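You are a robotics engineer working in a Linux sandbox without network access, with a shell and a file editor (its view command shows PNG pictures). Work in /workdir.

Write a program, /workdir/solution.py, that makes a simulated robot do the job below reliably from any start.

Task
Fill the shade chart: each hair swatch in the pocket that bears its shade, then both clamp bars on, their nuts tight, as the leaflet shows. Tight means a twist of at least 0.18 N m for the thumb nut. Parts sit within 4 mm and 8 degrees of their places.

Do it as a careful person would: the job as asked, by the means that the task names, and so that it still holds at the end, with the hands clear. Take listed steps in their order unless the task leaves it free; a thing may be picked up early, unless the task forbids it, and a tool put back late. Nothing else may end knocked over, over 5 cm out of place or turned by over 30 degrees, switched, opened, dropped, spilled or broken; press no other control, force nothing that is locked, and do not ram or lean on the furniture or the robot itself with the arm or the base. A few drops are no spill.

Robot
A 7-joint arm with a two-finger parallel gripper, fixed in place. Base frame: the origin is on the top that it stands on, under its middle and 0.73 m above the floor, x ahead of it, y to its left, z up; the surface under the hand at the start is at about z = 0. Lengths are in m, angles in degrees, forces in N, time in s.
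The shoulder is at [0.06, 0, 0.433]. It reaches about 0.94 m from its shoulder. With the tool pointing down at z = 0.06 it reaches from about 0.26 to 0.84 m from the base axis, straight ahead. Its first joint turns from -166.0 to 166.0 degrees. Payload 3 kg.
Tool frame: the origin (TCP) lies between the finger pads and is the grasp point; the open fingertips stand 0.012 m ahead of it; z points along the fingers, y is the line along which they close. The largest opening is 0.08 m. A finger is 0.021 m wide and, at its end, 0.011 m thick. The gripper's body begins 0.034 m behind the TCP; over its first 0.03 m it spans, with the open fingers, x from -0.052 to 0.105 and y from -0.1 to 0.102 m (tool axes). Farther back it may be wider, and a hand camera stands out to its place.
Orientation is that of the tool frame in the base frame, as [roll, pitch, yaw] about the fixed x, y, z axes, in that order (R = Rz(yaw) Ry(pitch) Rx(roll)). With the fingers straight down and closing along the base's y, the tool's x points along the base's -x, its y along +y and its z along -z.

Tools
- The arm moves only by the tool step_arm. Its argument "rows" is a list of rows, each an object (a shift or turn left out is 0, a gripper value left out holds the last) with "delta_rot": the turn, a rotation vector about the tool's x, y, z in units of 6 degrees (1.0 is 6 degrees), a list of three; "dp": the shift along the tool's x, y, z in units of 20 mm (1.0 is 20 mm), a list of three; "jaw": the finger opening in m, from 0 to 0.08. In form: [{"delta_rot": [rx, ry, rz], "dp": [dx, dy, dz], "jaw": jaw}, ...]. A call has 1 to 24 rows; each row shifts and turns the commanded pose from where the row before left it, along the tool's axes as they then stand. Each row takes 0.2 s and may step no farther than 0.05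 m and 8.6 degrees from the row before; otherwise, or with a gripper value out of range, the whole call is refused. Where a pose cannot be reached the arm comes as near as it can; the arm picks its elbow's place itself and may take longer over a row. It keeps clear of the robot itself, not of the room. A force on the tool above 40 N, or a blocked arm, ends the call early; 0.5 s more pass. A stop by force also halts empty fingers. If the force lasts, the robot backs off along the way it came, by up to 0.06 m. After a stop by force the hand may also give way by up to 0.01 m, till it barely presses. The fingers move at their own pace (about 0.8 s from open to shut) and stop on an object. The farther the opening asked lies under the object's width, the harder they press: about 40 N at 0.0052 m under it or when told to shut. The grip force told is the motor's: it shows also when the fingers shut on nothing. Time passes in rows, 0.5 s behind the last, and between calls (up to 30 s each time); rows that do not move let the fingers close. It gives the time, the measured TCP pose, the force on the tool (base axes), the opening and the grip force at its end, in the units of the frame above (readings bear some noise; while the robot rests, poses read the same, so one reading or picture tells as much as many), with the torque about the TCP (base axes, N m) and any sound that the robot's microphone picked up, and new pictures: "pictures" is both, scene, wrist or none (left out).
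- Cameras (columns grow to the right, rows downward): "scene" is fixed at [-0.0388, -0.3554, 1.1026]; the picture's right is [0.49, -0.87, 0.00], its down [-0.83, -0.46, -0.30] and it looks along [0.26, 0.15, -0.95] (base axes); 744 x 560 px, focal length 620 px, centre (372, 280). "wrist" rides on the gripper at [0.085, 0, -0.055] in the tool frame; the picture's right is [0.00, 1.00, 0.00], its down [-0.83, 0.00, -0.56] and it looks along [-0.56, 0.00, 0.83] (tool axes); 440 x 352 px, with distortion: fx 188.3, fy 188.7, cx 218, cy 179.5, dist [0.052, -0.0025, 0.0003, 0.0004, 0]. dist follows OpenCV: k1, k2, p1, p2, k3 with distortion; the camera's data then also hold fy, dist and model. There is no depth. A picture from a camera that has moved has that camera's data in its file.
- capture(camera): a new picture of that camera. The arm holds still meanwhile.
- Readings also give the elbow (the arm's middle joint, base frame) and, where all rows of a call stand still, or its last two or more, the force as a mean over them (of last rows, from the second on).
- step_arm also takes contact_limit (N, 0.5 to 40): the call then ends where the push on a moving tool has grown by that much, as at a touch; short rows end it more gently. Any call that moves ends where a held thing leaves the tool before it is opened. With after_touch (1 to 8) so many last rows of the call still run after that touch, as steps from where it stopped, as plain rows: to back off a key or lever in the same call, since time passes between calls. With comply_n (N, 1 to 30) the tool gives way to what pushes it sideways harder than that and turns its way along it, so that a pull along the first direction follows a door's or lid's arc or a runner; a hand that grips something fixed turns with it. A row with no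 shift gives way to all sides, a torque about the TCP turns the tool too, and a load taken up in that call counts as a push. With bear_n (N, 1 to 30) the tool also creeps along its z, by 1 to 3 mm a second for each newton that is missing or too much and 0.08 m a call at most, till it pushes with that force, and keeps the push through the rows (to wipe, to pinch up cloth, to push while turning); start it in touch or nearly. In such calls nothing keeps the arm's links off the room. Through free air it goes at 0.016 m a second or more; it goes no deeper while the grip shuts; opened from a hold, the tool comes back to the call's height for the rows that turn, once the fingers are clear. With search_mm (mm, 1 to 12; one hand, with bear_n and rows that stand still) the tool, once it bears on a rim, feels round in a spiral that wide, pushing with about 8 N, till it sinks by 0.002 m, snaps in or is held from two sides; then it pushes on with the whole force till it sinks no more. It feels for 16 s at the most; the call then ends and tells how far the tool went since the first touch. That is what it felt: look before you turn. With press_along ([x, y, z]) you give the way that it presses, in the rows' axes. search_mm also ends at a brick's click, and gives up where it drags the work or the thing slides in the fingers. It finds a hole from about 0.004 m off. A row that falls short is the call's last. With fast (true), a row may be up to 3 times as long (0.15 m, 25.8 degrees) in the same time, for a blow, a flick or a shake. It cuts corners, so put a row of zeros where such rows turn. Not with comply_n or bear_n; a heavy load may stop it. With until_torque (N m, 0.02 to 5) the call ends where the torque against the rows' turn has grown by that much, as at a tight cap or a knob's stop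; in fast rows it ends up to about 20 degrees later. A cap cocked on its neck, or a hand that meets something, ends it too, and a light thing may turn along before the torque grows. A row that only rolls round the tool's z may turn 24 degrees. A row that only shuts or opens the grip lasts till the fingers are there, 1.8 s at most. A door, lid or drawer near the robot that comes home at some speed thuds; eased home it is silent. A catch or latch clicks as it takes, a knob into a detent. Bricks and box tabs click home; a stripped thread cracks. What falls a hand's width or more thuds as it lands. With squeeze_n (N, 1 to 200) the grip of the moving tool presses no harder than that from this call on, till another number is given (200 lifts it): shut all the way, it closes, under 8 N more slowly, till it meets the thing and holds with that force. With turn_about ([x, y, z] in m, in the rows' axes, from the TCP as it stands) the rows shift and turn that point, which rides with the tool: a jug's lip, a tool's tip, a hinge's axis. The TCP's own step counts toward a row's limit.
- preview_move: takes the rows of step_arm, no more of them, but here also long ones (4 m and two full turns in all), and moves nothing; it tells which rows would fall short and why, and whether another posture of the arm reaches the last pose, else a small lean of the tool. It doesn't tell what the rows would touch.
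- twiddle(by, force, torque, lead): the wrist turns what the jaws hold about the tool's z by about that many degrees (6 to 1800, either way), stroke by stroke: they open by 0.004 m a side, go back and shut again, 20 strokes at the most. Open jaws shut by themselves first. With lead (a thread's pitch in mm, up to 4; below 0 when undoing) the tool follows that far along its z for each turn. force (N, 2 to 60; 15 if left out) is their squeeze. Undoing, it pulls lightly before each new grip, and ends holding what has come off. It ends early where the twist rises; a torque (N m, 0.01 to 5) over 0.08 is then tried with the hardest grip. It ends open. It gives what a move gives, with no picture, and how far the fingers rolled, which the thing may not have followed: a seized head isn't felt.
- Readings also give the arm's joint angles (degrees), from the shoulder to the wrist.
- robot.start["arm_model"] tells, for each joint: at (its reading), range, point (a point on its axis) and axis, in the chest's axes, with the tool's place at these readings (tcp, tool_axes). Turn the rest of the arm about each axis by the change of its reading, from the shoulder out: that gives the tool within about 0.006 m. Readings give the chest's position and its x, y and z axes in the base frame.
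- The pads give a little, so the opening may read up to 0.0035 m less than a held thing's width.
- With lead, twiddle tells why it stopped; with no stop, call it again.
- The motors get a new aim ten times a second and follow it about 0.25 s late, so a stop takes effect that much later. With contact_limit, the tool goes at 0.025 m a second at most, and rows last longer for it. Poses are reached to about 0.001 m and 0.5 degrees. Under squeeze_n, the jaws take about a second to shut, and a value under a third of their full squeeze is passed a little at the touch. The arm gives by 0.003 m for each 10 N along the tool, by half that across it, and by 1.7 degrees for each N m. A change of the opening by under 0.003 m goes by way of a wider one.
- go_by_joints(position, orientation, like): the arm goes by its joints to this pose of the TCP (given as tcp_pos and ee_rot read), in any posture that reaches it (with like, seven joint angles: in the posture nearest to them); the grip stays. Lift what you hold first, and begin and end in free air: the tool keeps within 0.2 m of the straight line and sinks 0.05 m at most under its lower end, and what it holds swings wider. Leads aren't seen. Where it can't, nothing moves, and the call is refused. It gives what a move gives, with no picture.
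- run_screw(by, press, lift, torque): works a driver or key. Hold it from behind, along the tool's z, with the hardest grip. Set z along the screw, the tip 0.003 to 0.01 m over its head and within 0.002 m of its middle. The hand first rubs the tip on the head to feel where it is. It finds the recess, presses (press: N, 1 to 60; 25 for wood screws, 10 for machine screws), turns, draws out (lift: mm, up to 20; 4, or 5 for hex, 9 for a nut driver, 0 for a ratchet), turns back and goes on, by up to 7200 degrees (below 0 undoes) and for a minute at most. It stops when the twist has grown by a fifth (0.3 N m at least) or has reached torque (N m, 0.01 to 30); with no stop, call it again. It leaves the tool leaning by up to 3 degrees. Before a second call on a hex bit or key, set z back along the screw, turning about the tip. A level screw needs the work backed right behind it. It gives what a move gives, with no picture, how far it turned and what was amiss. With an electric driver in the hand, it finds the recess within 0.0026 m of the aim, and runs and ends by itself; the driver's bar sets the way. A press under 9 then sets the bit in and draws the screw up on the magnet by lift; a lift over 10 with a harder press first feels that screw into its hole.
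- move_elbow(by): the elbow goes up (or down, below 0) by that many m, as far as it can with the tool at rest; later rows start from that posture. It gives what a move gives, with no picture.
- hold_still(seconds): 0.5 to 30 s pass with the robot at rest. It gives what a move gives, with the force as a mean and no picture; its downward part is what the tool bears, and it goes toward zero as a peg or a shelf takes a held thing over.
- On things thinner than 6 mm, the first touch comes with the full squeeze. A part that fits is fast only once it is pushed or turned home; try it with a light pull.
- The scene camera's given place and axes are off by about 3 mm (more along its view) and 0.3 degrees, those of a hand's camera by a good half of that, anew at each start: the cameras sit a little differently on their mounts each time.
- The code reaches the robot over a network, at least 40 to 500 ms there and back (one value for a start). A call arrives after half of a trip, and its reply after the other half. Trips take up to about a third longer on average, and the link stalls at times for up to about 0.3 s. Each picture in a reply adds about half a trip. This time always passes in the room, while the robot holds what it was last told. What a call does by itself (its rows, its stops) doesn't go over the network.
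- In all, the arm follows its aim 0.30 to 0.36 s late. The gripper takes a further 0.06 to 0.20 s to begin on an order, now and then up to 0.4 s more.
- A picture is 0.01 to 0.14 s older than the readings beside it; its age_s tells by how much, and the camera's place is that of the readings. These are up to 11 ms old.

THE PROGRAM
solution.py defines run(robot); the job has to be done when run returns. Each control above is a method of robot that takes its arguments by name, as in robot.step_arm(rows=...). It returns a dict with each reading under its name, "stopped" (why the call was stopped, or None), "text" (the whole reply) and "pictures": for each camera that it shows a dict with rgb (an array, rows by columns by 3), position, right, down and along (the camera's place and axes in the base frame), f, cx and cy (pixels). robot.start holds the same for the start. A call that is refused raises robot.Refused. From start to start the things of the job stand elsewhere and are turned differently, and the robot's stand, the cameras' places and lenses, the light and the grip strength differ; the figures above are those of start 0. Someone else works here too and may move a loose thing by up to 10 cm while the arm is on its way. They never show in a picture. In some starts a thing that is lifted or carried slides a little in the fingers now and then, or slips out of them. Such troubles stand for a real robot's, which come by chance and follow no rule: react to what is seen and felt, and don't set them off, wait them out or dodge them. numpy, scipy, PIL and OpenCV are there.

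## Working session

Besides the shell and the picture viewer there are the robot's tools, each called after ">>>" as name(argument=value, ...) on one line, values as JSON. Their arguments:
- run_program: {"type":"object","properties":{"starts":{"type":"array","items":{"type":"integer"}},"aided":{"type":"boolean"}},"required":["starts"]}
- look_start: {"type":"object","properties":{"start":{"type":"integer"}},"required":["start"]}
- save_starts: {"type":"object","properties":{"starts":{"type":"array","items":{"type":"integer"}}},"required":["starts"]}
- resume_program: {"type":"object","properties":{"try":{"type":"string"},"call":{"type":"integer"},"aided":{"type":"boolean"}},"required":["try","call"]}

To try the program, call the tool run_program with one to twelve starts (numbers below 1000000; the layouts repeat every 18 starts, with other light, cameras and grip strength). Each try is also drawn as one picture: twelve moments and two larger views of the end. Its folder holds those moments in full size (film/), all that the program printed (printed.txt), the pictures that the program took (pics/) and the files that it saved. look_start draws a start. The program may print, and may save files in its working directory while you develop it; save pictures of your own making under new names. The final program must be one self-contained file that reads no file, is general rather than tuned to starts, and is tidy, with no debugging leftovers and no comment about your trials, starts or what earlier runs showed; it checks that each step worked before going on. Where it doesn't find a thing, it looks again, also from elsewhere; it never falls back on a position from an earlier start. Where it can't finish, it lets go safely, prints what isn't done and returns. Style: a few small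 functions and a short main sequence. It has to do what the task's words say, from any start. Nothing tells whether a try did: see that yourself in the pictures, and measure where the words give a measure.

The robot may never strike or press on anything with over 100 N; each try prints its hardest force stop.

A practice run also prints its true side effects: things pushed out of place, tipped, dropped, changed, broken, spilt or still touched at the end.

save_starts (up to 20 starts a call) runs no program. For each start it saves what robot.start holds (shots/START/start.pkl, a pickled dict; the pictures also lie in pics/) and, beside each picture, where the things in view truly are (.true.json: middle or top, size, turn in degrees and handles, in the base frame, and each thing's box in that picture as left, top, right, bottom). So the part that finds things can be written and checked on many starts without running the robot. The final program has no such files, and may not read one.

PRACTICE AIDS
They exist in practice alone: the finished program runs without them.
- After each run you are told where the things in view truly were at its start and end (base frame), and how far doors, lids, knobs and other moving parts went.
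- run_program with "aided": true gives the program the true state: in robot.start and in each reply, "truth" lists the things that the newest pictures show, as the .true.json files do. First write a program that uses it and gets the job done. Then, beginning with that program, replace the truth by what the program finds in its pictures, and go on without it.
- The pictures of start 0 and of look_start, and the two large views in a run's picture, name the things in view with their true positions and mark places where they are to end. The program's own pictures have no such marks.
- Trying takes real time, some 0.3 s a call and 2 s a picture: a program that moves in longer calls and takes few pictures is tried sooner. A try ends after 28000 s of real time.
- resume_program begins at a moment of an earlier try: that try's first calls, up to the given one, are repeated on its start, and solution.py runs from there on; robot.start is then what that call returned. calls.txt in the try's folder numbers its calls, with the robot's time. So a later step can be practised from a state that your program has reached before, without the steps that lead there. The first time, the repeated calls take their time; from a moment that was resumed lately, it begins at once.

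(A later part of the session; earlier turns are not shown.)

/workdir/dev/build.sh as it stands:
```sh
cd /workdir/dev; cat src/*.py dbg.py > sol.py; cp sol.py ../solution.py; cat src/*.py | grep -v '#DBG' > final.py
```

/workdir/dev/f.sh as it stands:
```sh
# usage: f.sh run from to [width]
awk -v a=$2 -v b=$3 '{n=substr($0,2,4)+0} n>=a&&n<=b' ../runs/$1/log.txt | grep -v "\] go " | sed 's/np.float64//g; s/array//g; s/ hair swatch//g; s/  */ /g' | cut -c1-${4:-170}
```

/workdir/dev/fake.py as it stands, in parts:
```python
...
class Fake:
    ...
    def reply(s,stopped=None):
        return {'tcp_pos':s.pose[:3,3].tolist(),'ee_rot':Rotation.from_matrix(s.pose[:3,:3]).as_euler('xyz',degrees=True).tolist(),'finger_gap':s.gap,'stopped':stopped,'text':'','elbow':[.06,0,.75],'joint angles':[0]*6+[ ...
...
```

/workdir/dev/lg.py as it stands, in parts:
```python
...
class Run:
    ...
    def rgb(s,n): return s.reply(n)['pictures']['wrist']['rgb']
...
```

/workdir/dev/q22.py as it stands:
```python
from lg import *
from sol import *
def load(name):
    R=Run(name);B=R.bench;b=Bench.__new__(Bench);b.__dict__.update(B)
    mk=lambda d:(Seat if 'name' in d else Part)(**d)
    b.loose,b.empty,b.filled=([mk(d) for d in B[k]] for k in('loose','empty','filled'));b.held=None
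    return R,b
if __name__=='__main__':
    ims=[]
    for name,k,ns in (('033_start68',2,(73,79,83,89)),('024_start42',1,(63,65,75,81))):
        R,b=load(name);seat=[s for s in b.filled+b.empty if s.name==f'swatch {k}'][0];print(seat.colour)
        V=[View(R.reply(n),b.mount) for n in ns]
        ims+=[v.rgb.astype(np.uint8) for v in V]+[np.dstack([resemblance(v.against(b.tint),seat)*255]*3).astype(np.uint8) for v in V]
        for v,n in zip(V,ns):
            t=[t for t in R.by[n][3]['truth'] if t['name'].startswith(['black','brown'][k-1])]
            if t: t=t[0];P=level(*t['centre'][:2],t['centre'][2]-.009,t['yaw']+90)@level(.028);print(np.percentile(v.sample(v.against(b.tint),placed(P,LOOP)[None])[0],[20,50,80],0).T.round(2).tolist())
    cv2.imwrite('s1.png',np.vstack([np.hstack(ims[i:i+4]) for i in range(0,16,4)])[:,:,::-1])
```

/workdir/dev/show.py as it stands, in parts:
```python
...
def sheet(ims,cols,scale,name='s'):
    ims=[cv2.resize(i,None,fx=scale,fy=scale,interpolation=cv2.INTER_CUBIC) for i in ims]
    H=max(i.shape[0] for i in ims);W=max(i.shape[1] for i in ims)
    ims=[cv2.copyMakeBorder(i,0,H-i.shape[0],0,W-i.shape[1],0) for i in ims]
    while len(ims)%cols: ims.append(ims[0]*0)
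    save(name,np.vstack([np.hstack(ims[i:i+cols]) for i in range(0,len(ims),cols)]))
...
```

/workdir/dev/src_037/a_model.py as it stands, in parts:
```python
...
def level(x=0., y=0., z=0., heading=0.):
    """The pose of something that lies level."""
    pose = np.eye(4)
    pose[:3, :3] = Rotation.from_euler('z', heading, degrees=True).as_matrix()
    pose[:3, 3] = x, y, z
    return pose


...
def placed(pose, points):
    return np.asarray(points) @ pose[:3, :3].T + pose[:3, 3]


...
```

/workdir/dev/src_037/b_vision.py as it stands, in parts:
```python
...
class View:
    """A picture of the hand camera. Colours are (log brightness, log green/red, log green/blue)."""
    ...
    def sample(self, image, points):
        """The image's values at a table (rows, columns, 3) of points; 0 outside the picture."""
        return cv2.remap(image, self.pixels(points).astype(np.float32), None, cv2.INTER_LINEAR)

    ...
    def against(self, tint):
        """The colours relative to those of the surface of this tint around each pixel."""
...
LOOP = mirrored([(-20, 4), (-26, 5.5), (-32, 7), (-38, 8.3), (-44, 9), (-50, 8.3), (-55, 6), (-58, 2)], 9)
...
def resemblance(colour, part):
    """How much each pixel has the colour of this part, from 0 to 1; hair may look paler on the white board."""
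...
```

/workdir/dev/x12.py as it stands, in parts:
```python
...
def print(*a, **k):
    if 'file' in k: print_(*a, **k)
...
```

View /workdir/dev/s1.png

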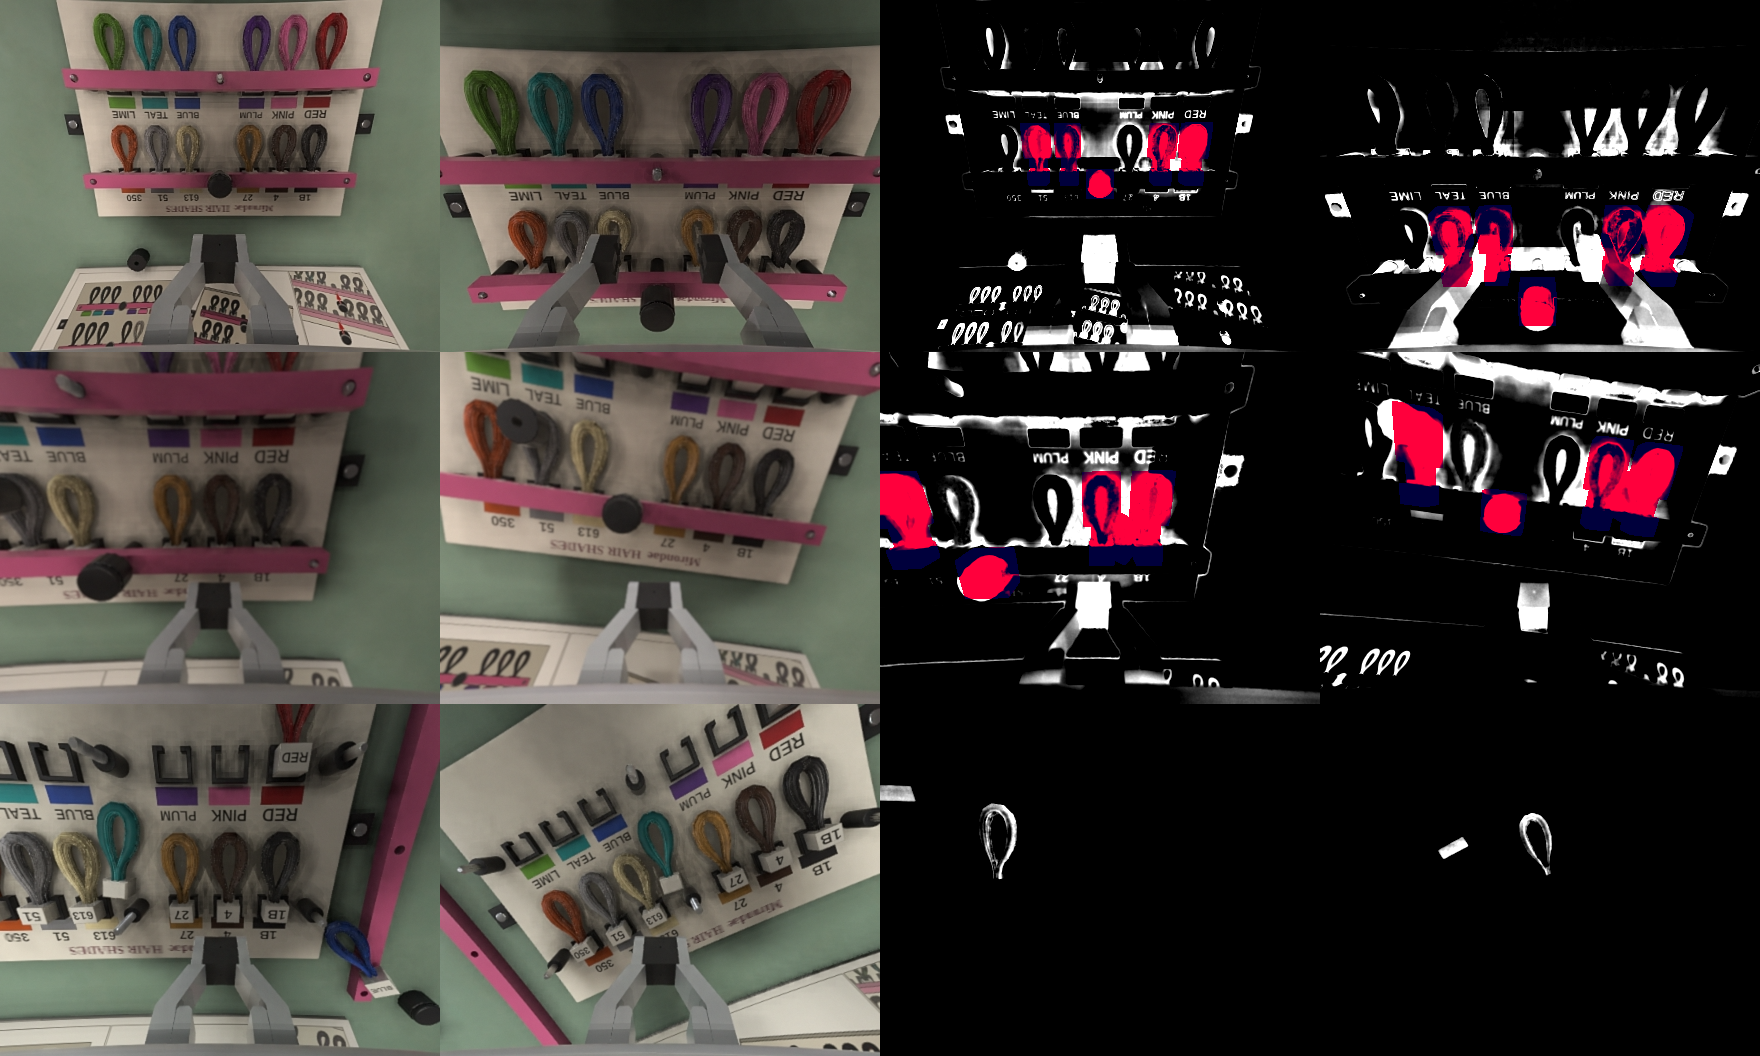

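```bash
cd /workdir/dev; sh build.sh; cat sol.py x12.py > ../solution.py; python -c "import ast;ast.parse(open('../solution.py').read())" && echo ok; rm -f cases.pkl nA.pkl nB.pkl
```

```text
ok
```

>>> run_program(starts=[80,81,82,83,84,85,86,87], aided=true)

```text
start 80: the program ran to its end; ended at 3019 s after 1347 calls; force stops 1, the hardest at 40 N; side effects: none; picture: runs/038_start80/film.png
truly, at the start (base frame, m): black hair swatch middle [0.455, 0.203, 0.009], turned -84.0 degrees; brown hair swatch middle [0.3, -0.291, 0.009], turned -119.0 degrees; gold hair swatch middle [0.133, 0.296, 0.009], turned -108.0 degrees; cream hair swatch middle [0.174, -0.271, 0.009], turned -77.0 degrees; grey hair swatch middle [0.436, -0.424, 0.009], turned -122.0 degrees; orange hair swatch middle [0.376, 0.288, 0.009], turned -87.0 degrees; red hair swatch middle [0.259, -0.46, 0.009], turned -81.0 degrees; pink hair swatch middle [0.258, 0.256, 0.009], turned -126.0 degrees; purple hair swatch middle [0.319, -0.211, 0.009], turned -110.0 degrees; blue hair swatch middle [0.471, 0.382, 0.009], turned -98.0 degrees; teal hair swatch middle [0.273, 0.415, 0.009], turned -106.0 degrees; green hair swatch middle [0.119, -0.347, 0.009], turned -74.0 degrees; clamp bar middle [0.358, 0.19, 0.006], turned -10.0 degrees; clamp bar middle [0.28, -0.239, 0.006], turned -10.0 degrees; thumb nut middle [0.55, 0.238, 0.009], turned -87.0 degrees; thumb nut middle [0.484, -0.348, 0.009], turned -111.0 degrees
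truly, at the end (base frame, m): black hair swatch middle [0.354, 0.085, 0.019], turned -100.0 degrees; brown hair swatch middle [0.346, 0.046, 0.019], turned -98.0 degrees; gold hair swatch middle [0.339, 0.009, 0.019], turned -99.0 degrees; cream hair swatch middle [0.326, -0.064, 0.019], turned -102.0 degrees; grey hair swatch middle [0.264, -0.202, 0.013], turned -96.0 degrees; orange hair swatch middle [0.312, -0.139, 0.019], turned -100.0 degrees; red hair swatch middle [0.259, -0.46, 0.009], turned -81.0 degrees; pink hair swatch middle [0.258, 0.256, 0.009], turned -126.0 degrees; purple hair swatch middle [0.319, -0.211, 0.009], turned -109.0 degrees; blue hair swatch middle [0.471, 0.382, 0.009], turned -98.0 degrees; teal hair swatch middle [0.273, 0.415, 0.009], turned -106.0 degrees; green hair swatch middle [0.119, -0.347, 0.009], turned -74.0 degrees; clamp bar middle [0.358, 0.19, 0.006], turned -10.0 degrees; clamp bar middle [0.28, -0.239, 0.006], turned -10.0 degrees; thumb nut middle [0.55, 0.238, 0.009], turned -87.0 degrees; thumb nut middle [0.484, -0.348, 0.009], turned -111.0 degrees

start 81: the program ran to its end; ended at 2052 s after 979 calls; force stops 0; side effects: none; picture: runs/038_start81/film.png
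truly, at the start (base frame, m): black hair swatch middle [0.437, 0.239, 0.009], turned -112.0 degrees; brown hair swatch middle [0.379, -0.318, 0.009], turned -114.0 degrees; gold hair swatch middle [0.206, 0.327, 0.009], turned -88.0 degrees; cream hair swatch middle [0.165, -0.186, 0.009], turned -123.0 degrees; grey hair swatch middle [0.295, -0.466, 0.009], turned -104.0 degrees; orange hair swatch middle [0.485, 0.28, 0.009], turned -121.0 degrees; red hair swatch middle [0.175, -0.445, 0.009], turned -123.0 degrees; pink hair swatch middle [0.282, 0.169, 0.009], turned -104.0 degrees; purple hair swatch middle [0.247, -0.314, 0.009], turned -124.0 degrees; blue hair swatch middle [0.454, 0.375, 0.009], turned -117.0 degrees; teal hair swatch middle [0.136, 0.372, 0.009], turned -79.0 degrees; green hair swatch middle [0.129, -0.317, 0.009], turned -119.0 degrees; clamp bar middle [0.344, 0.182, 0.006], turned -18.0 degrees; clamp bar middle [0.28, -0.239, 0.006], turned -10.0 degrees; thumb nut middle [0.549, 0.228, 0.009], turned -81.0 degrees; thumb nut middle [0.462, -0.341, 0.009], turned -95.0 degrees
truly, at the end (base frame, m): black hair swatch middle [0.353, 0.085, 0.019], turned -100.0 degrees; brown hair swatch middle [0.346, 0.048, 0.019], turned -101.0 degrees; gold hair swatch middle [0.34, 0.01, 0.019], turned -100.0 degrees; cream hair swatch middle [0.326, -0.064, 0.019], turned -100.0 degrees; grey hair swatch middle [0.319, -0.101, 0.019], turned -102.0 degrees; orange hair swatch middle [0.312, -0.138, 0.019], turned -102.0 degrees; red hair swatch middle [0.25, 0.104, 0.019], turned -100.0 degrees; pink hair swatch middle [0.243, 0.066, 0.019], turned -99.0 degrees; purple hair swatch middle [0.236, 0.028, 0.019], turned -98.0 degrees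; blue hair swatch middle [0.223, -0.045, 0.019], turned -102.0 degrees; teal hair swatch middle [0.216, -0.082, 0.019], turned -102.0 degrees; green hair swatch middle [0.209, -0.121, 0.019], turned -99.0 degrees; clamp bar middle [0.257, -0.013, 0.035], turned 80.0 degrees; clamp bar middle [0.36, -0.032, 0.035], turned -100.0 degrees; thumb nut middle [0.257, -0.013, 0.056], turned -165.0 degrees; thumb nut middle [0.36, -0.032, 0.056], turned -26.0 degrees

start 82: the program ran to its end; ended at 1575 s after 784 calls; force stops 0; side effects: none; picture: runs/038_start82/film.png
truly, at the start (base frame, m): black hair swatch middle [0.458, 0.123, 0.009], turned -106.0 degrees; brown hair swatch middle [0.318, -0.363, 0.009], turned -94.0 degrees; gold hair swatch middle [0.207, 0.181, 0.009], turned -103.0 degrees; cream hair swatch middle [0.093, -0.331, 0.009], turned -69.0 degrees; grey hair swatch middle [0.293, -0.517, 0.009], turned -122.0 degrees; orange hair swatch middle [0.478, 0.246, 0.009], turned -92.0 degrees; red hair swatch middle [0.16, -0.484, 0.009], turned -97.0 degrees; pink hair swatch middle [0.311, 0.193, 0.009], turned -121.0 degrees; purple hair swatch middle [0.231, -0.332, 0.009], turned -115.0 degrees; blue hair swatch middle [0.412, 0.288, 0.009], turned -98.0 degrees; green hair swatch middle [0.177, -0.414, 0.009], turned -92.0 degrees; clamp bar middle [0.358, 0.119, 0.006], turned -10.0 degrees; clamp bar middle [0.279, -0.31, 0.006], turned -10.0 degrees; thumb nut middle [0.518, 0.16, 0.009], turned -107.0 degrees; thumb nut middle [0.396, -0.426, 0.009], turned -97.0 degrees; leaflet middle [0.593, -0.145, 0.133], turned -100.0 degrees
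truly, at the end (base frame, m): black hair swatch middle [0.353, 0.014, 0.019], turned -100.0 degrees; brown hair swatch middle [0.347, -0.023, 0.019], turned -100.0 degrees; gold hair swatch middle [0.34, -0.061, 0.019], turned -98.0 degrees; cream hair swatch middle [0.326, -0.135, 0.019], turned -100.0 degrees; grey hair swatch middle [0.319, -0.173, 0.019], turned -98.0 degrees; orange hair swatch middle [0.312, -0.21, 0.019], turned -100.0 degrees; red hair swatch middle [0.25, 0.034, 0.019], turned -102.0 degrees; pink hair swatch middle [0.243, -0.004, 0.019], turned -99.0 degrees; purple hair swatch middle [0.237, -0.041, 0.019], turned -101.0 degrees; blue hair swatch middle [0.222, -0.117, 0.019], turned -98.0 degrees; teal hair swatch middle [0.216, -0.152, 0.019], turned -103.0 degrees; green hair swatch middle [0.209, -0.19, 0.019], turned -103.0 degrees; clamp bar middle [0.257, -0.084, 0.035], turned -100.0 degrees; clamp bar middle [0.359, -0.103, 0.035], turned -100.0 degrees; thumb nut middle [0.36, -0.103, 0.056], turned 170.0 degrees; thumb nut middle [0.257, -0.084, 0.056], turned -61.0 degrees

start 83: the program ran to its end; ended at 1835 s after 854 calls; force stops 0; side effects: none; picture: runs/038_start83/film.png
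truly, at the start (base frame, m): black hair swatch middle [0.393, 0.199, 0.009], turned -102.0 degrees; brown hair swatch middle [0.379, -0.321, 0.009], turned -127.0 degrees; cream hair swatch middle [0.086, -0.253, 0.009], turned -130.0 degrees; grey hair swatch middle [0.315, -0.451, 0.009], turned -102.0 degrees; orange hair swatch middle [0.511, 0.294, 0.009], turned -98.0 degrees; red hair swatch middle [0.062, -0.385, 0.009], turned -120.0 degrees; pink hair swatch middle [0.3, 0.259, 0.009], turned -124.0 degrees; purple hair swatch middle [0.289, -0.251, 0.009], turned -101.0 degrees; blue hair swatch middle [0.468, 0.391, 0.009], turned -128.0 degrees; teal hair swatch middle [0.359, 0.386, 0.009], turned -78.0 degrees; green hair swatch middle [0.188, -0.37, 0.009], turned -81.0 degrees; clamp bar middle [0.345, 0.177, 0.006], turned -9.0 degrees; clamp bar middle [0.258, -0.213, 0.006], turned -12.0 degrees; thumb nut middle [0.515, 0.192, 0.009], turned -96.0 degrees; thumb nut middle [0.363, -0.389, 0.009], turned -81.0 degrees; leaflet middle [0.59, -0.069, 0.133], turned -102.0 degrees
truly, at the end (base frame, m): black hair swatch middle [0.354, 0.085, 0.019], turned -102.0 degrees; brown hair swatch middle [0.346, 0.047, 0.019], turned -100.0 degrees; gold hair swatch middle [0.339, 0.009, 0.019], turned -98.0 degrees; cream hair swatch middle [0.326, -0.064, 0.019], turned -101.0 degrees; grey hair swatch middle [0.319, -0.1, 0.019], turned -103.0 degrees; orange hair swatch middle [0.312, -0.139, 0.019], turned -100.0 degrees; red hair swatch middle [0.25, 0.103, 0.019], turned -98.0 degrees; pink hair swatch middle [0.243, 0.068, 0.019], turned -103.0 degrees; purple hair swatch middle [0.237, 0.03, 0.019], turned -101.0 degrees; blue hair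 swatch middle [0.223, -0.046, 0.019], turned -99.0 degrees; teal hair swatch middle [0.216, -0.084, 0.019], turned -98.0 degrees; green hair swatch middle [0.209, -0.121, 0.019], turned -100.0 degrees; clamp bar middle [0.257, -0.013, 0.035], turned 80.0 degrees; clamp bar middle [0.36, -0.032, 0.035], turned 80.0 degrees; thumb nut middle [0.36, -0.032, 0.056], turned -162.0 degrees; thumb nut middle [0.431, -0.096, 0.013], turned 177.0 degrees

start 84: the program ran to its end; ended at 1546 s after 778 calls; force stops 0; side effects: none; picture: runs/038_start84/film.png
truly, at the start (base frame, m): black hair swatch middle [0.397, 0.151, 0.009], turned -98.0 degrees; brown hair swatch middle [0.354, -0.362, 0.009], turned -126.0 degrees; gold hair swatch middle [0.199, 0.286, 0.009], turned -95.0 degrees; grey hair swatch middle [0.288, -0.534, 0.009], turned -80.0 degrees; orange hair swatch middle [0.431, 0.222, 0.009], turned -91.0 degrees; red hair swatch middle [0.206, -0.491, 0.009], turned -115.0 degrees; pink hair swatch middle [0.235, 0.117, 0.009], turned -94.0 degrees; purple hair swatch middle [0.298, -0.403, 0.009], turned -128.0 degrees; blue hair swatch middle [0.38, 0.347, 0.009], turned -126.0 degrees; teal hair swatch middle [0.292, 0.329, 0.009], turned -76.0 degrees; green hair swatch middle [0.124, -0.403, 0.009], turned -118.0 degrees; clamp bar middle [0.358, 0.119, 0.006], turned -10.0 degrees; clamp bar middle [0.279, -0.31, 0.006], turned -10.0 degrees; thumb nut middle [0.499, 0.158, 0.009], turned -114.0 degrees; thumb nut middle [0.397, -0.44, 0.009], turned -91.0 degrees
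truly, at the end (base frame, m): black hair swatch middle [0.353, 0.015, 0.019], turned -100.0 degrees; brown hair swatch middle [0.347, -0.023, 0.019], turned -101.0 degrees; gold hair swatch middle [0.34, -0.059, 0.019], turned -103.0 degrees; cream hair swatch middle [0.326, -0.136, 0.019], turned -98.0 degrees; grey hair swatch middle [0.319, -0.173, 0.019], turned -98.0 degrees; orange hair swatch middle [0.312, -0.21, 0.019], turned -99.0 degrees; red hair swatch middle [0.25, 0.033, 0.019], turned -100.0 degrees; pink hair swatch middle [0.243, -0.005, 0.019], turned -99.0 degrees; purple hair swatch middle [0.236, -0.041, 0.019], turned -100.0 degrees; blue hair swatch middle [0.223, -0.117, 0.019], turned -99.0 degrees; teal hair swatch middle [0.216, -0.153, 0.019], turned -100.0 degrees; green hair swatch middle [0.209, -0.192, 0.019], turned -98.0 degrees; clamp bar middle [0.257, -0.084, 0.035], turned -100.0 degrees; clamp bar middle [0.36, -0.104, 0.035], turned -100.0 degrees; thumb nut middle [0.36, -0.103, 0.056], turned 178.0 degrees; thumb nut middle [0.257, -0.084, 0.056], turned -4.0 degrees

start 85: the program ran to its end; ended at 1166 s after 575 calls; force stops 0; side effects: none; picture: runs/038_start85/film.png
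truly, at the start (base frame, m): black hair swatch middle [0.403, 0.209, 0.009], turned -95.0 degrees; brown hair swatch middle [0.37, -0.327, 0.009], turned -99.0 degrees; cream hair swatch middle [0.189, -0.247, 0.009], turned -89.0 degrees; grey hair swatch middle [0.364, -0.457, 0.009], turned -133.0 degrees; orange hair swatch middle [0.452, 0.299, 0.009], turned -79.0 degrees; red hair swatch middle [0.13, -0.397, 0.009], turned -124.0 degrees; pink hair swatch middle [0.302, 0.268, 0.009], turned -112.0 degrees; purple hair swatch middle [0.248, -0.397, 0.009], turned -122.0 degrees; blue hair swatch middle [0.458, 0.38, 0.009], turned -122.0 degrees; teal hair swatch middle [0.315, 0.42, 0.009], turned -117.0 degrees; green hair swatch middle [0.105, -0.284, 0.009], turned -72.0 degrees; clamp bar middle [0.358, 0.19, 0.006], turned -10.0 degrees; clamp bar middle [0.28, -0.239, 0.006], turned -10.0 degrees; thumb nut middle [0.502, 0.252, 0.009], turned -110.0 degrees; thumb nut middle [0.475, -0.346, 0.009], turned -111.0 degrees; leaflet middle [0.589, -0.067, 0.133], turned -100.0 degrees
truly, at the end (base frame, m): black hair swatch middle [0.354, 0.086, 0.019], turned -102.0 degrees; brown hair swatch middle [0.347, 0.049, 0.019], turned -101.0 degrees; gold hair swatch middle [0.339, 0.009, 0.019], turned -99.0 degrees; cream hair swatch middle [0.326, -0.066, 0.019], turned -98.0 degrees; grey hair swatch middle [0.319, -0.103, 0.019], turned -98.0 degrees; orange hair swatch middle [0.312, -0.139, 0.019], turned -100.0 degrees; red hair swatch middle [0.25, 0.104, 0.019], turned -100.0 degrees; pink hair swatch middle [0.243, 0.066, 0.019], turned -99.0 degrees; purple hair swatch middle [0.236, 0.03, 0.019], turned -102.0 degrees; blue hair swatch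 middle [0.222, -0.047, 0.019], turned -98.0 degrees; teal hair swatch middle [0.216, -0.083, 0.019], turned -100.0 degrees; green hair swatch middle [0.209, -0.119, 0.019], turned -102.0 degrees; clamp bar middle [0.256, -0.013, 0.035], turned 80.0 degrees; clamp bar middle [0.36, -0.032, 0.035], turned 80.0 degrees; thumb nut middle [0.36, -0.032, 0.056], turned -179.0 degrees; thumb nut middle [0.257, -0.013, 0.056], turned -32.0 degrees

start 86: the program ran to its end; ended at 1312 s after 578 calls; force stops 0; side effects: none; picture: runs/038_start86/film.png
truly, at the start (base frame, m): black hair swatch middle [0.441, 0.209, 0.009], turned -77.0 degrees; brown hair swatch middle [0.315, -0.278, 0.009], turned -106.0 degrees; gold hair swatch middle [0.193, 0.258, 0.009], turned -120.0 degrees; cream hair swatch middle [0.152, -0.27, 0.009], turned -95.0 degrees; grey hair swatch middle [0.327, -0.432, 0.009], turned -72.0 degrees; orange hair swatch middle [0.515, 0.286, 0.009], turned -59.0 degrees; red hair swatch middle [0.111, -0.41, 0.009], turned -81.0 degrees; pink hair swatch middle [0.317, 0.268, 0.009], turned -142.0 degrees; purple hair swatch middle [0.267, -0.377, 0.009], turned -94.0 degrees; blue hair swatch middle [0.474, 0.375, 0.009], turned -105.0 degrees; teal hair swatch middle [0.214, 0.358, 0.009], turned -81.0 degrees; green hair swatch middle [0.177, -0.343, 0.009], turned -92.0 degrees; clamp bar middle [0.353, 0.172, 0.006], turned -8.0 degrees; clamp bar middle [0.28, -0.239, 0.006], turned -10.0 degrees; thumb nut middle [0.528, 0.196, 0.009], turned -77.0 degrees; thumb nut middle [0.374, -0.363, 0.009], turned -112.0 degrees
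truly, at the end (base frame, m): black hair swatch middle [0.353, 0.085, 0.019], turned -99.0 degrees; brown hair swatch middle [0.347, 0.049, 0.019], turned -102.0 degrees; gold hair swatch middle [0.34, 0.011, 0.019], turned -101.0 degrees; cream hair swatch middle [0.326, -0.064, 0.019], turned -101.0 degrees; grey hair swatch middle [0.319, -0.102, 0.019], turned -100.0 degrees; orange hair swatch middle [0.312, -0.14, 0.019], turned -100.0 degrees; red hair swatch middle [0.25, 0.104, 0.019], turned -100.0 degrees; pink hair swatch middle [0.243, 0.067, 0.019], turned -100.0 degrees; purple hair swatch middle [0.236, 0.029, 0.019], turned -100.0 degrees; blue hair swatch middle [0.222, -0.046, 0.019], turned -100.0 degrees; teal hair swatch middle [0.216, -0.083, 0.019], turned -100.0 degrees; green hair swatch middle [0.209, -0.12, 0.019], turned -99.0 degrees; clamp bar middle [0.257, -0.012, 0.035], turned 79.0 degrees; clamp bar middle [0.359, -0.032, 0.035], turned 80.0 degrees; thumb nut middle [0.36, -0.032, 0.056], turned -167.0 degrees; thumb nut middle [0.257, -0.013, 0.056], turned 98.0 degrees

start 87: the program ran to its end; ended at 2601 s after 1124 calls; force stops 0; side effects: none; picture: runs/038_start87/film.png
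truly, at the start (base frame, m): black hair swatch middle [0.403, 0.08, 0.009], turned -120.0 degrees; brown hair swatch middle [0.231, -0.272, 0.009], turned -120.0 degrees; gold hair swatch middle [0.183, 0.277, 0.009], turned -107.0 degrees; cream hair swatch middle [0.151, -0.312, 0.009], turned -95.0 degrees; grey hair swatch middle [0.319, -0.535, 0.009], turned -89.0 degrees; orange hair swatch middle [0.421, 0.19, 0.009], turned -115.0 degrees; red hair swatch middle [0.07, -0.456, 0.009], turned -97.0 degrees; pink hair swatch middle [0.199, 0.165, 0.009], turned -73.0 degrees; purple hair swatch middle [0.417, -0.453, 0.009], turned -110.0 degrees; blue hair swatch middle [0.455, 0.287, 0.009], turned -73.0 degrees; teal hair swatch middle [0.239, 0.331, 0.009], turned -95.0 degrees; green hair swatch middle [0.204, -0.47, 0.009], turned -71.0 degrees; clamp bar middle [0.358, 0.119, 0.006], turned -10.0 degrees; clamp bar middle [0.279, -0.31, 0.006], turned -10.0 degrees; thumb nut middle [0.555, 0.149, 0.009], turned -135.0 degrees; thumb nut middle [0.467, -0.404, 0.009], turned -99.0 degrees
truly, at the end (base frame, m): black hair swatch middle [0.344, 0.128, 0.021], turned -70.0 degrees; brown hair swatch middle [0.346, -0.024, 0.019], turned -98.0 degrees; gold hair swatch middle [0.339, -0.061, 0.019], turned -99.0 degrees; cream hair swatch middle [0.326, -0.136, 0.019], turned -99.0 degrees; grey hair swatch middle [0.319, -0.174, 0.019], turned -98.0 degrees; orange hair swatch middle [0.313, -0.21, 0.019], turned -100.0 degrees; pink hair swatch middle [0.199, 0.165, 0.009], turned -73.0 degrees; blue hair swatch middle [0.455, 0.287, 0.009], turned -73.0 degrees; teal hair swatch middle [0.239, 0.331, 0.009], turned -95.0 degrees; green hair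 swatch middle [0.203, -0.471, 0.009], turned -71.0 degrees; clamp bar middle [0.359, 0.121, 0.006], turned -10.0 degrees; clamp bar middle [0.279, -0.31, 0.006], turned -10.0 degrees; thumb nut middle [0.555, 0.149, 0.009], turned -135.0 degrees; thumb nut middle [0.467, -0.404, 0.009], turned -99.0 degrees; leaflet middle [0.593, -0.145, 0.133], turned -100.0 degrees
```

```bash
cd /workdir/dev; cl() { sed 's/np.float64//g; s/array//g; s/ hair swatch//g; s/  */ /g' | cut -c1-125; }; grep -c DROP ../runs/038_*/log.txt | cut -d: -f2 | tr '\n' ' '; echo; echo == 80; grep -h "DROP\|SETBACK\|RECOVERED\|stray\|fetch\|Error" ../runs/038_start80/log.txt | cl | grep -A22 -m1 "SETBACK swatch 5"; echo == 83; grep -h "DROP\|SETBACK\|RECOVERED\|stray\|fetch\|Error\|lowered\|carried\|felt" ../runs/038_start83/log.txt | cl | tail -9;  echo == 87; grep -h "DROP\|SETBACK\|RECOVERED\|stray\|fetch\|Error" ../runs/038_start87/log.txt | cl | grep -A14 -m1 "SETBACK swatch 1"
```

```text
5 7 3 7 6 3 4 3 
== 80
[ 307 683.8] SETBACK swatch 5 it has slipped out of the fingers
[ 332 738.4] stray swatch 5 0.6176 [ 299.18 -185.43 28.85] -8.1292 ('grey', ([-31.7, 38.5]), (96.9))
[ 340 752.8] stray swatch 5 0.4622 [ 233. -162.09 21.87] 134.899 ('grey', ([-37.1, -31.4]), (-120.1))
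[ 340 752.8] stray swatch 5 0.4297 [ 328.91 -136.6 44.79] -138.0322 ('purple', ([-42.8, 73.6]), (-119.0))
[ 348 771.4] stray swatch 5 0.4087 [ 340.27 -149.33 40.54] -115.5223 ('purple', ([-28. , 65.2]), (-96.5))
[ 348 771.4] stray swatch 5 0.2578 [ 244.74 -153.81 38.47] 144.1516 ('grey', ([-48.1, -22.2]), (-110.8))
[ 356 790.5] stray swatch 5 0.4465 [ 232.92 -162.33 21.74] 134.6222 ('grey', ([-36.8, -31.4]), (-120.4))
[ 356 790.5] fetch 14 [ 0. 0. 14.] [-43.18 0.24 0.03 178.08 -21.63]
[ 364 812.7] SETBACK in recover swatch 5 the fingers closed to 5 mm
[ 406 901.6] stray swatch 5 0.6242 [ 304.7 -189.09 27.51] -13.6813 ('grey', ([-31.1, 39.9]), (95.3))
[ 414 919.4] stray swatch 5 0.5284 [ 242.04 -153.08 19.84] 121.4483 ('grey', ([-44.7, -31.1]), (-129.6))
[ 414 919.4] stray swatch 5 0.4474 [ 331.75 -142.8 37.95] -128.6855 ('purple', ([-38.1, 68.6]), (-109.7))
[ 422 941.6] stray swatch 5 0.4095 [ 339.2 -148.51 41.11] -116.879 ('purple', ([-29.2, 65.7]), (-97.9))
[ 422 941.6] stray swatch 5 0.2608 [ 253.19 -158.93 48.89] 147.7218 ('grey', ([-42.8, -18.6]), (-103.3))
[ 430 963.6] stray swatch 5 0.5039 [ 242.33 -153.6 19.97] 121.732 ('grey', ([-44.3, -30.6]), (-129.3))
[ 430 963.6] fetch 114 [-33. 0. 19.31] [-42.56 0.27 0.03 164.01 -5.53]
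[ 435 984.8] SETBACK in recover swatch 5 the arm did not get there (stopped in row 2: the force on the tool passed its limit 
[ 490 1099.5] stray swatch 5 0.6032 [ 239.23 -177.79 -0.74] 172.5309 ('grey', ([-21.9, -24. ]), (-80.5))
[ 498 1116.8] stray swatch 5 0.543 [ 239.83 -155.28 18.67] 125.3156 ('grey', ([-43.6, -30.1]), (-127.7))
[ 498 1116.8] stray swatch 5 0.4229 [ 331.17 -137.5 46.18] -133.8411 ('purple', ([-40.4, 73.5]), (-114.8))
[ 506 1136.1] stray swatch 5 0.4441 [ 339.54 -143.2 47.19] -119.4902 ('purple', ([-30.6, 70.8]), (-100.5))
[ 506 1136.1] stray swatch 5 0.2541 [ 251.83 -149.51 42.52] 132.9237 ('grey', ([-52.6, -20.3]), (-120.1))
[ 514 1158.2] stray swatch 5 0.4937 [ 239.92 -155.71 17.95] 125.6606 ('grey', ([-43.2, -29.8]), (-127.3))
== 83
[ 805 1725.8] stray near nut 0.3476 [333.22 77.9 24.74] 9.7911 ('thumb nut', ([ -8.5, -112.8]), (171.8))
[ 813 1744.4] stray near nut 0.2846 [332.57 80.24 23.68] -131.1293 ('thumb nut', ([ -8.6, -115.2]), (30.9))
[ 813 1744.4] SETBACK in recover near nut it is nowhere to be seen
[ 838 1790.0] RECOVERED near nut (np.int64(0), ('thumb nut', ([1.5, 1. ]), (-177.0)))
[ 840 1804.1] SETBACK near nut there is no room for the fingers
[ 852 1824.5] RECOVERED near nut (np.int64(0), ('thumb nut', ([ 1.3, -0.3]), (-177.0)))
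[ 854 1835.0] SETBACK near nut there is no room for the fingers
 if seat.setbacks > 3: raise KeyError('stuck')
KeyError: 'stuck'
== 87
[ 48 98.7] SETBACK swatch 1 it has slipped out of the fingers
[ 72 148.3] stray swatch 1 0.4137 [349.7 -9.07 39.8 ] -160.0036 ('black', ([ -69.5, -130.8]), (180.0))
[ 82 165.7] stray swatch 1 0.3435 [365.01 -23.1 44.27] -133.8921 ('black', ([ -59.9, -149.2]), (-153.9))
[ 82 165.7] stray swatch 1 0.3828 [368.98 140.61 14.36] 25.6945 ('black', ([-0.2, 3.3]), (5.7))
[ 91 183.5] stray swatch 1 0.3622 [366.84 142.52 9.37] 30.332 ('black', ([-1.6, 5.8]), (10.3))
[ 91 183.5] stray swatch 1 0.3413 [512.87 115.71 37.36] -142.1861 ('orange', ([ 86.7, -28.5]), (-117.2))
[ 94 196.1] stray swatch 1 0.2839 [541.37 187.29 54.07] 103.9333 ('orange', ([82.2, 48.4]), (128.9))
[ 94 196.1] SETBACK in recover swatch 1 it is nowhere to be seen
[ 134 278.6] stray swatch 1 0.3951 [348.77 -10.17 37.9 ] -159.2088 ('black', ([ -70.8, -131.5]), (-179.2))
[ 144 298.4] stray swatch 1 0.3306 [352.56 -13.21 36.14] -152.1325 ('black', ([ -68.3, -135.6]), (-172.1))
[ 144 298.4] stray swatch 1 0.3844 [369.1 140.35 14.55] 25.3963 ('black', ([-0.2, 3. ]), (5.4))
[ 153 317.7] stray swatch 1 0.3714 [368.04 140.34 15.56] 25.1266 ('black', ([-1.2, 3.4]), (5.1))
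[ 153 317.7] stray swatch 1 0.3349 [513.68 115.42 38.92] -141.4006 ('orange', ([ 87.5, -28.4]), (-116.4))
[ 155 331.2] stray swatch 1 0.2556 [566.92 158.33 6.54] 40.1064 ('orange', ([117.6, 33. ]), (65.1))
[ 155 331.2] SETBACK in recover swatch 1 it is nowhere to be seen
```

```bash
cd /workdir/dev; cat > q38.py <<'EOF'
from q22 import *
ims=[];maps=[]
for name,sn,ns,key in (('038_start80','swatch 5',(334,338),'grey'),('038_start87','swatch 1',(84,88),'black'),('038_start83','near nut',(840,854),'thumb')):
    R,b=load(name);seat=[s for s in b.filled+b.empty if s.name==sn][0];print(name,seat.colour)
    for n in ns:
        n=max(k for k in R.files if k<=n);v=View(R.reply(n),b.mount);c=v.against(b.tint)
        T=[t for t in R.by[n][3]['truth'] if key in t['name']]
        print(n,[(t['centre'],t['yaw'],t['tilt']) for t in T])
        if T and key!='thumb':
            t=T[0];P=level(*t['centre'][:2],t['centre'][2]-.009,t['yaw']+90)@level(.028)
            print(np.percentile(v.sample(c,placed(P,LOOP)[None])[0],[20,50,80],0).T.astype(float).round(2).tolist())
        ims.append(v.rgb.astype(np.uint8));r=resemblance(c,seat)*255;maps.append(np.dstack([r]*3).astype(np.uint8))
sheet(ims[:2]+maps[:2]+ims[2:4]+maps[2:4]+ims[4:]+maps[4:],4,1,'s1')
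EOF
python q38.py
```

```text
038_start80 [-0.19 -0.13 -0.11]
334 [([0.261, -0.179, 0.023], 165.0, 90)]
[[0.2, 0.72, 1.14], [-0.17, -0.16, -0.16], [-0.15, -0.07, -0.06]]
338 [([0.261, -0.179, 0.023], 165.0, 90)]
[[-0.07, 0.25, 0.6], [-0.19, -0.18, -0.15], [-0.14, -0.04, -0.04]]
038_start87 [-0.87 -0.14 -0.1 ]
84 [([0.344, 0.128, 0.021], -70.0, 0)]
[[-0.72, -0.55, -0.21], [-0.46, -0.28, -0.22], [-0.23, -0.16, -0.11]]
88 [([0.344, 0.128, 0.021], -70.0, 0)]
[[-0.79, -0.53, -0.36], [-0.28, -0.23, -0.19], [-0.15, -0.14, -0.12]]
038_start83 None
840 [([0.36, -0.032, 0.056], -162.0, 0), ([0.431, -0.096, 0.013], 177.0, 89)]
854 [([0.36, -0.032, 0.056], -162.0, 0), ([0.431, -0.096, 0.013], 177.0, 89)]
```

View /workdir/dev/s1.png

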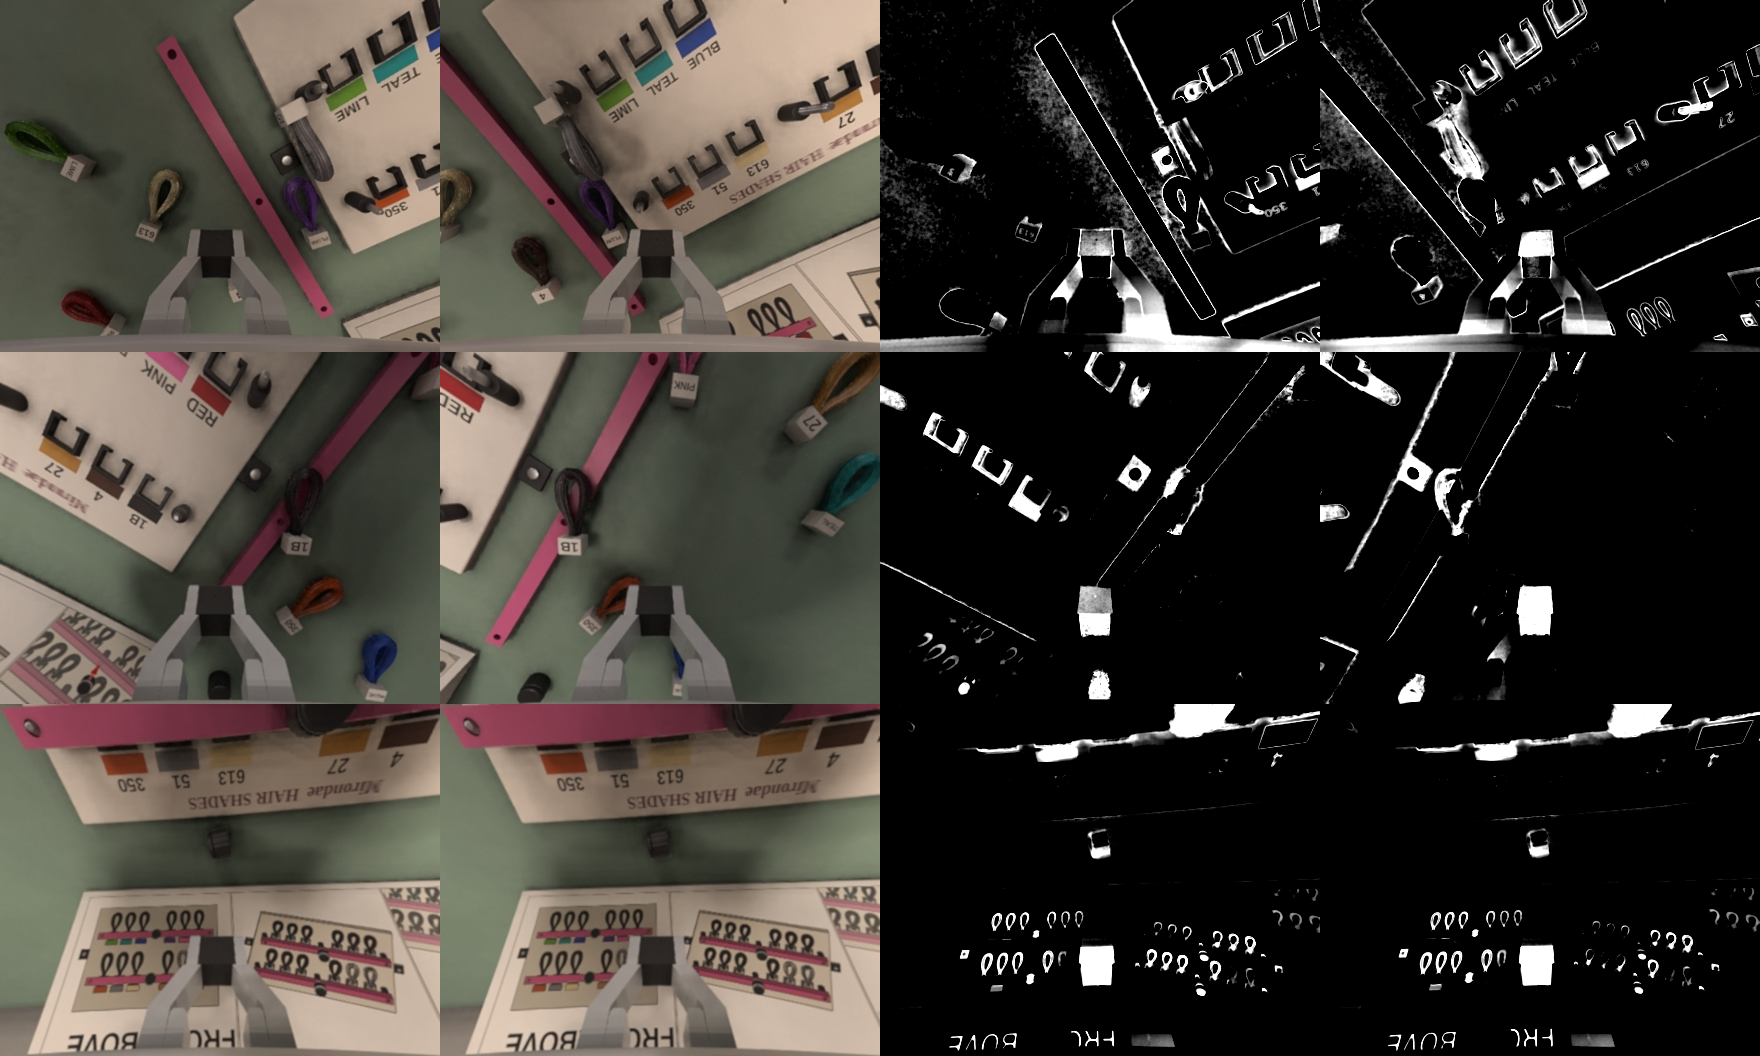

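```bash
cd /workdir/dev; wc -l src/*.py; cat build.sh; diff -r src src_037 && echo same
```

```text
  178 src/a_model.py
  534 src/b_vision.py
  198 src/c_motion.py
  250 src/d_bench.py
  467 src/e_job.py
 1627 total
cd /workdir/dev; cat src/*.py dbg.py > sol.py; cp sol.py ../solution.py; cat src/*.py | grep -v '#DBG' > final.py
same
```

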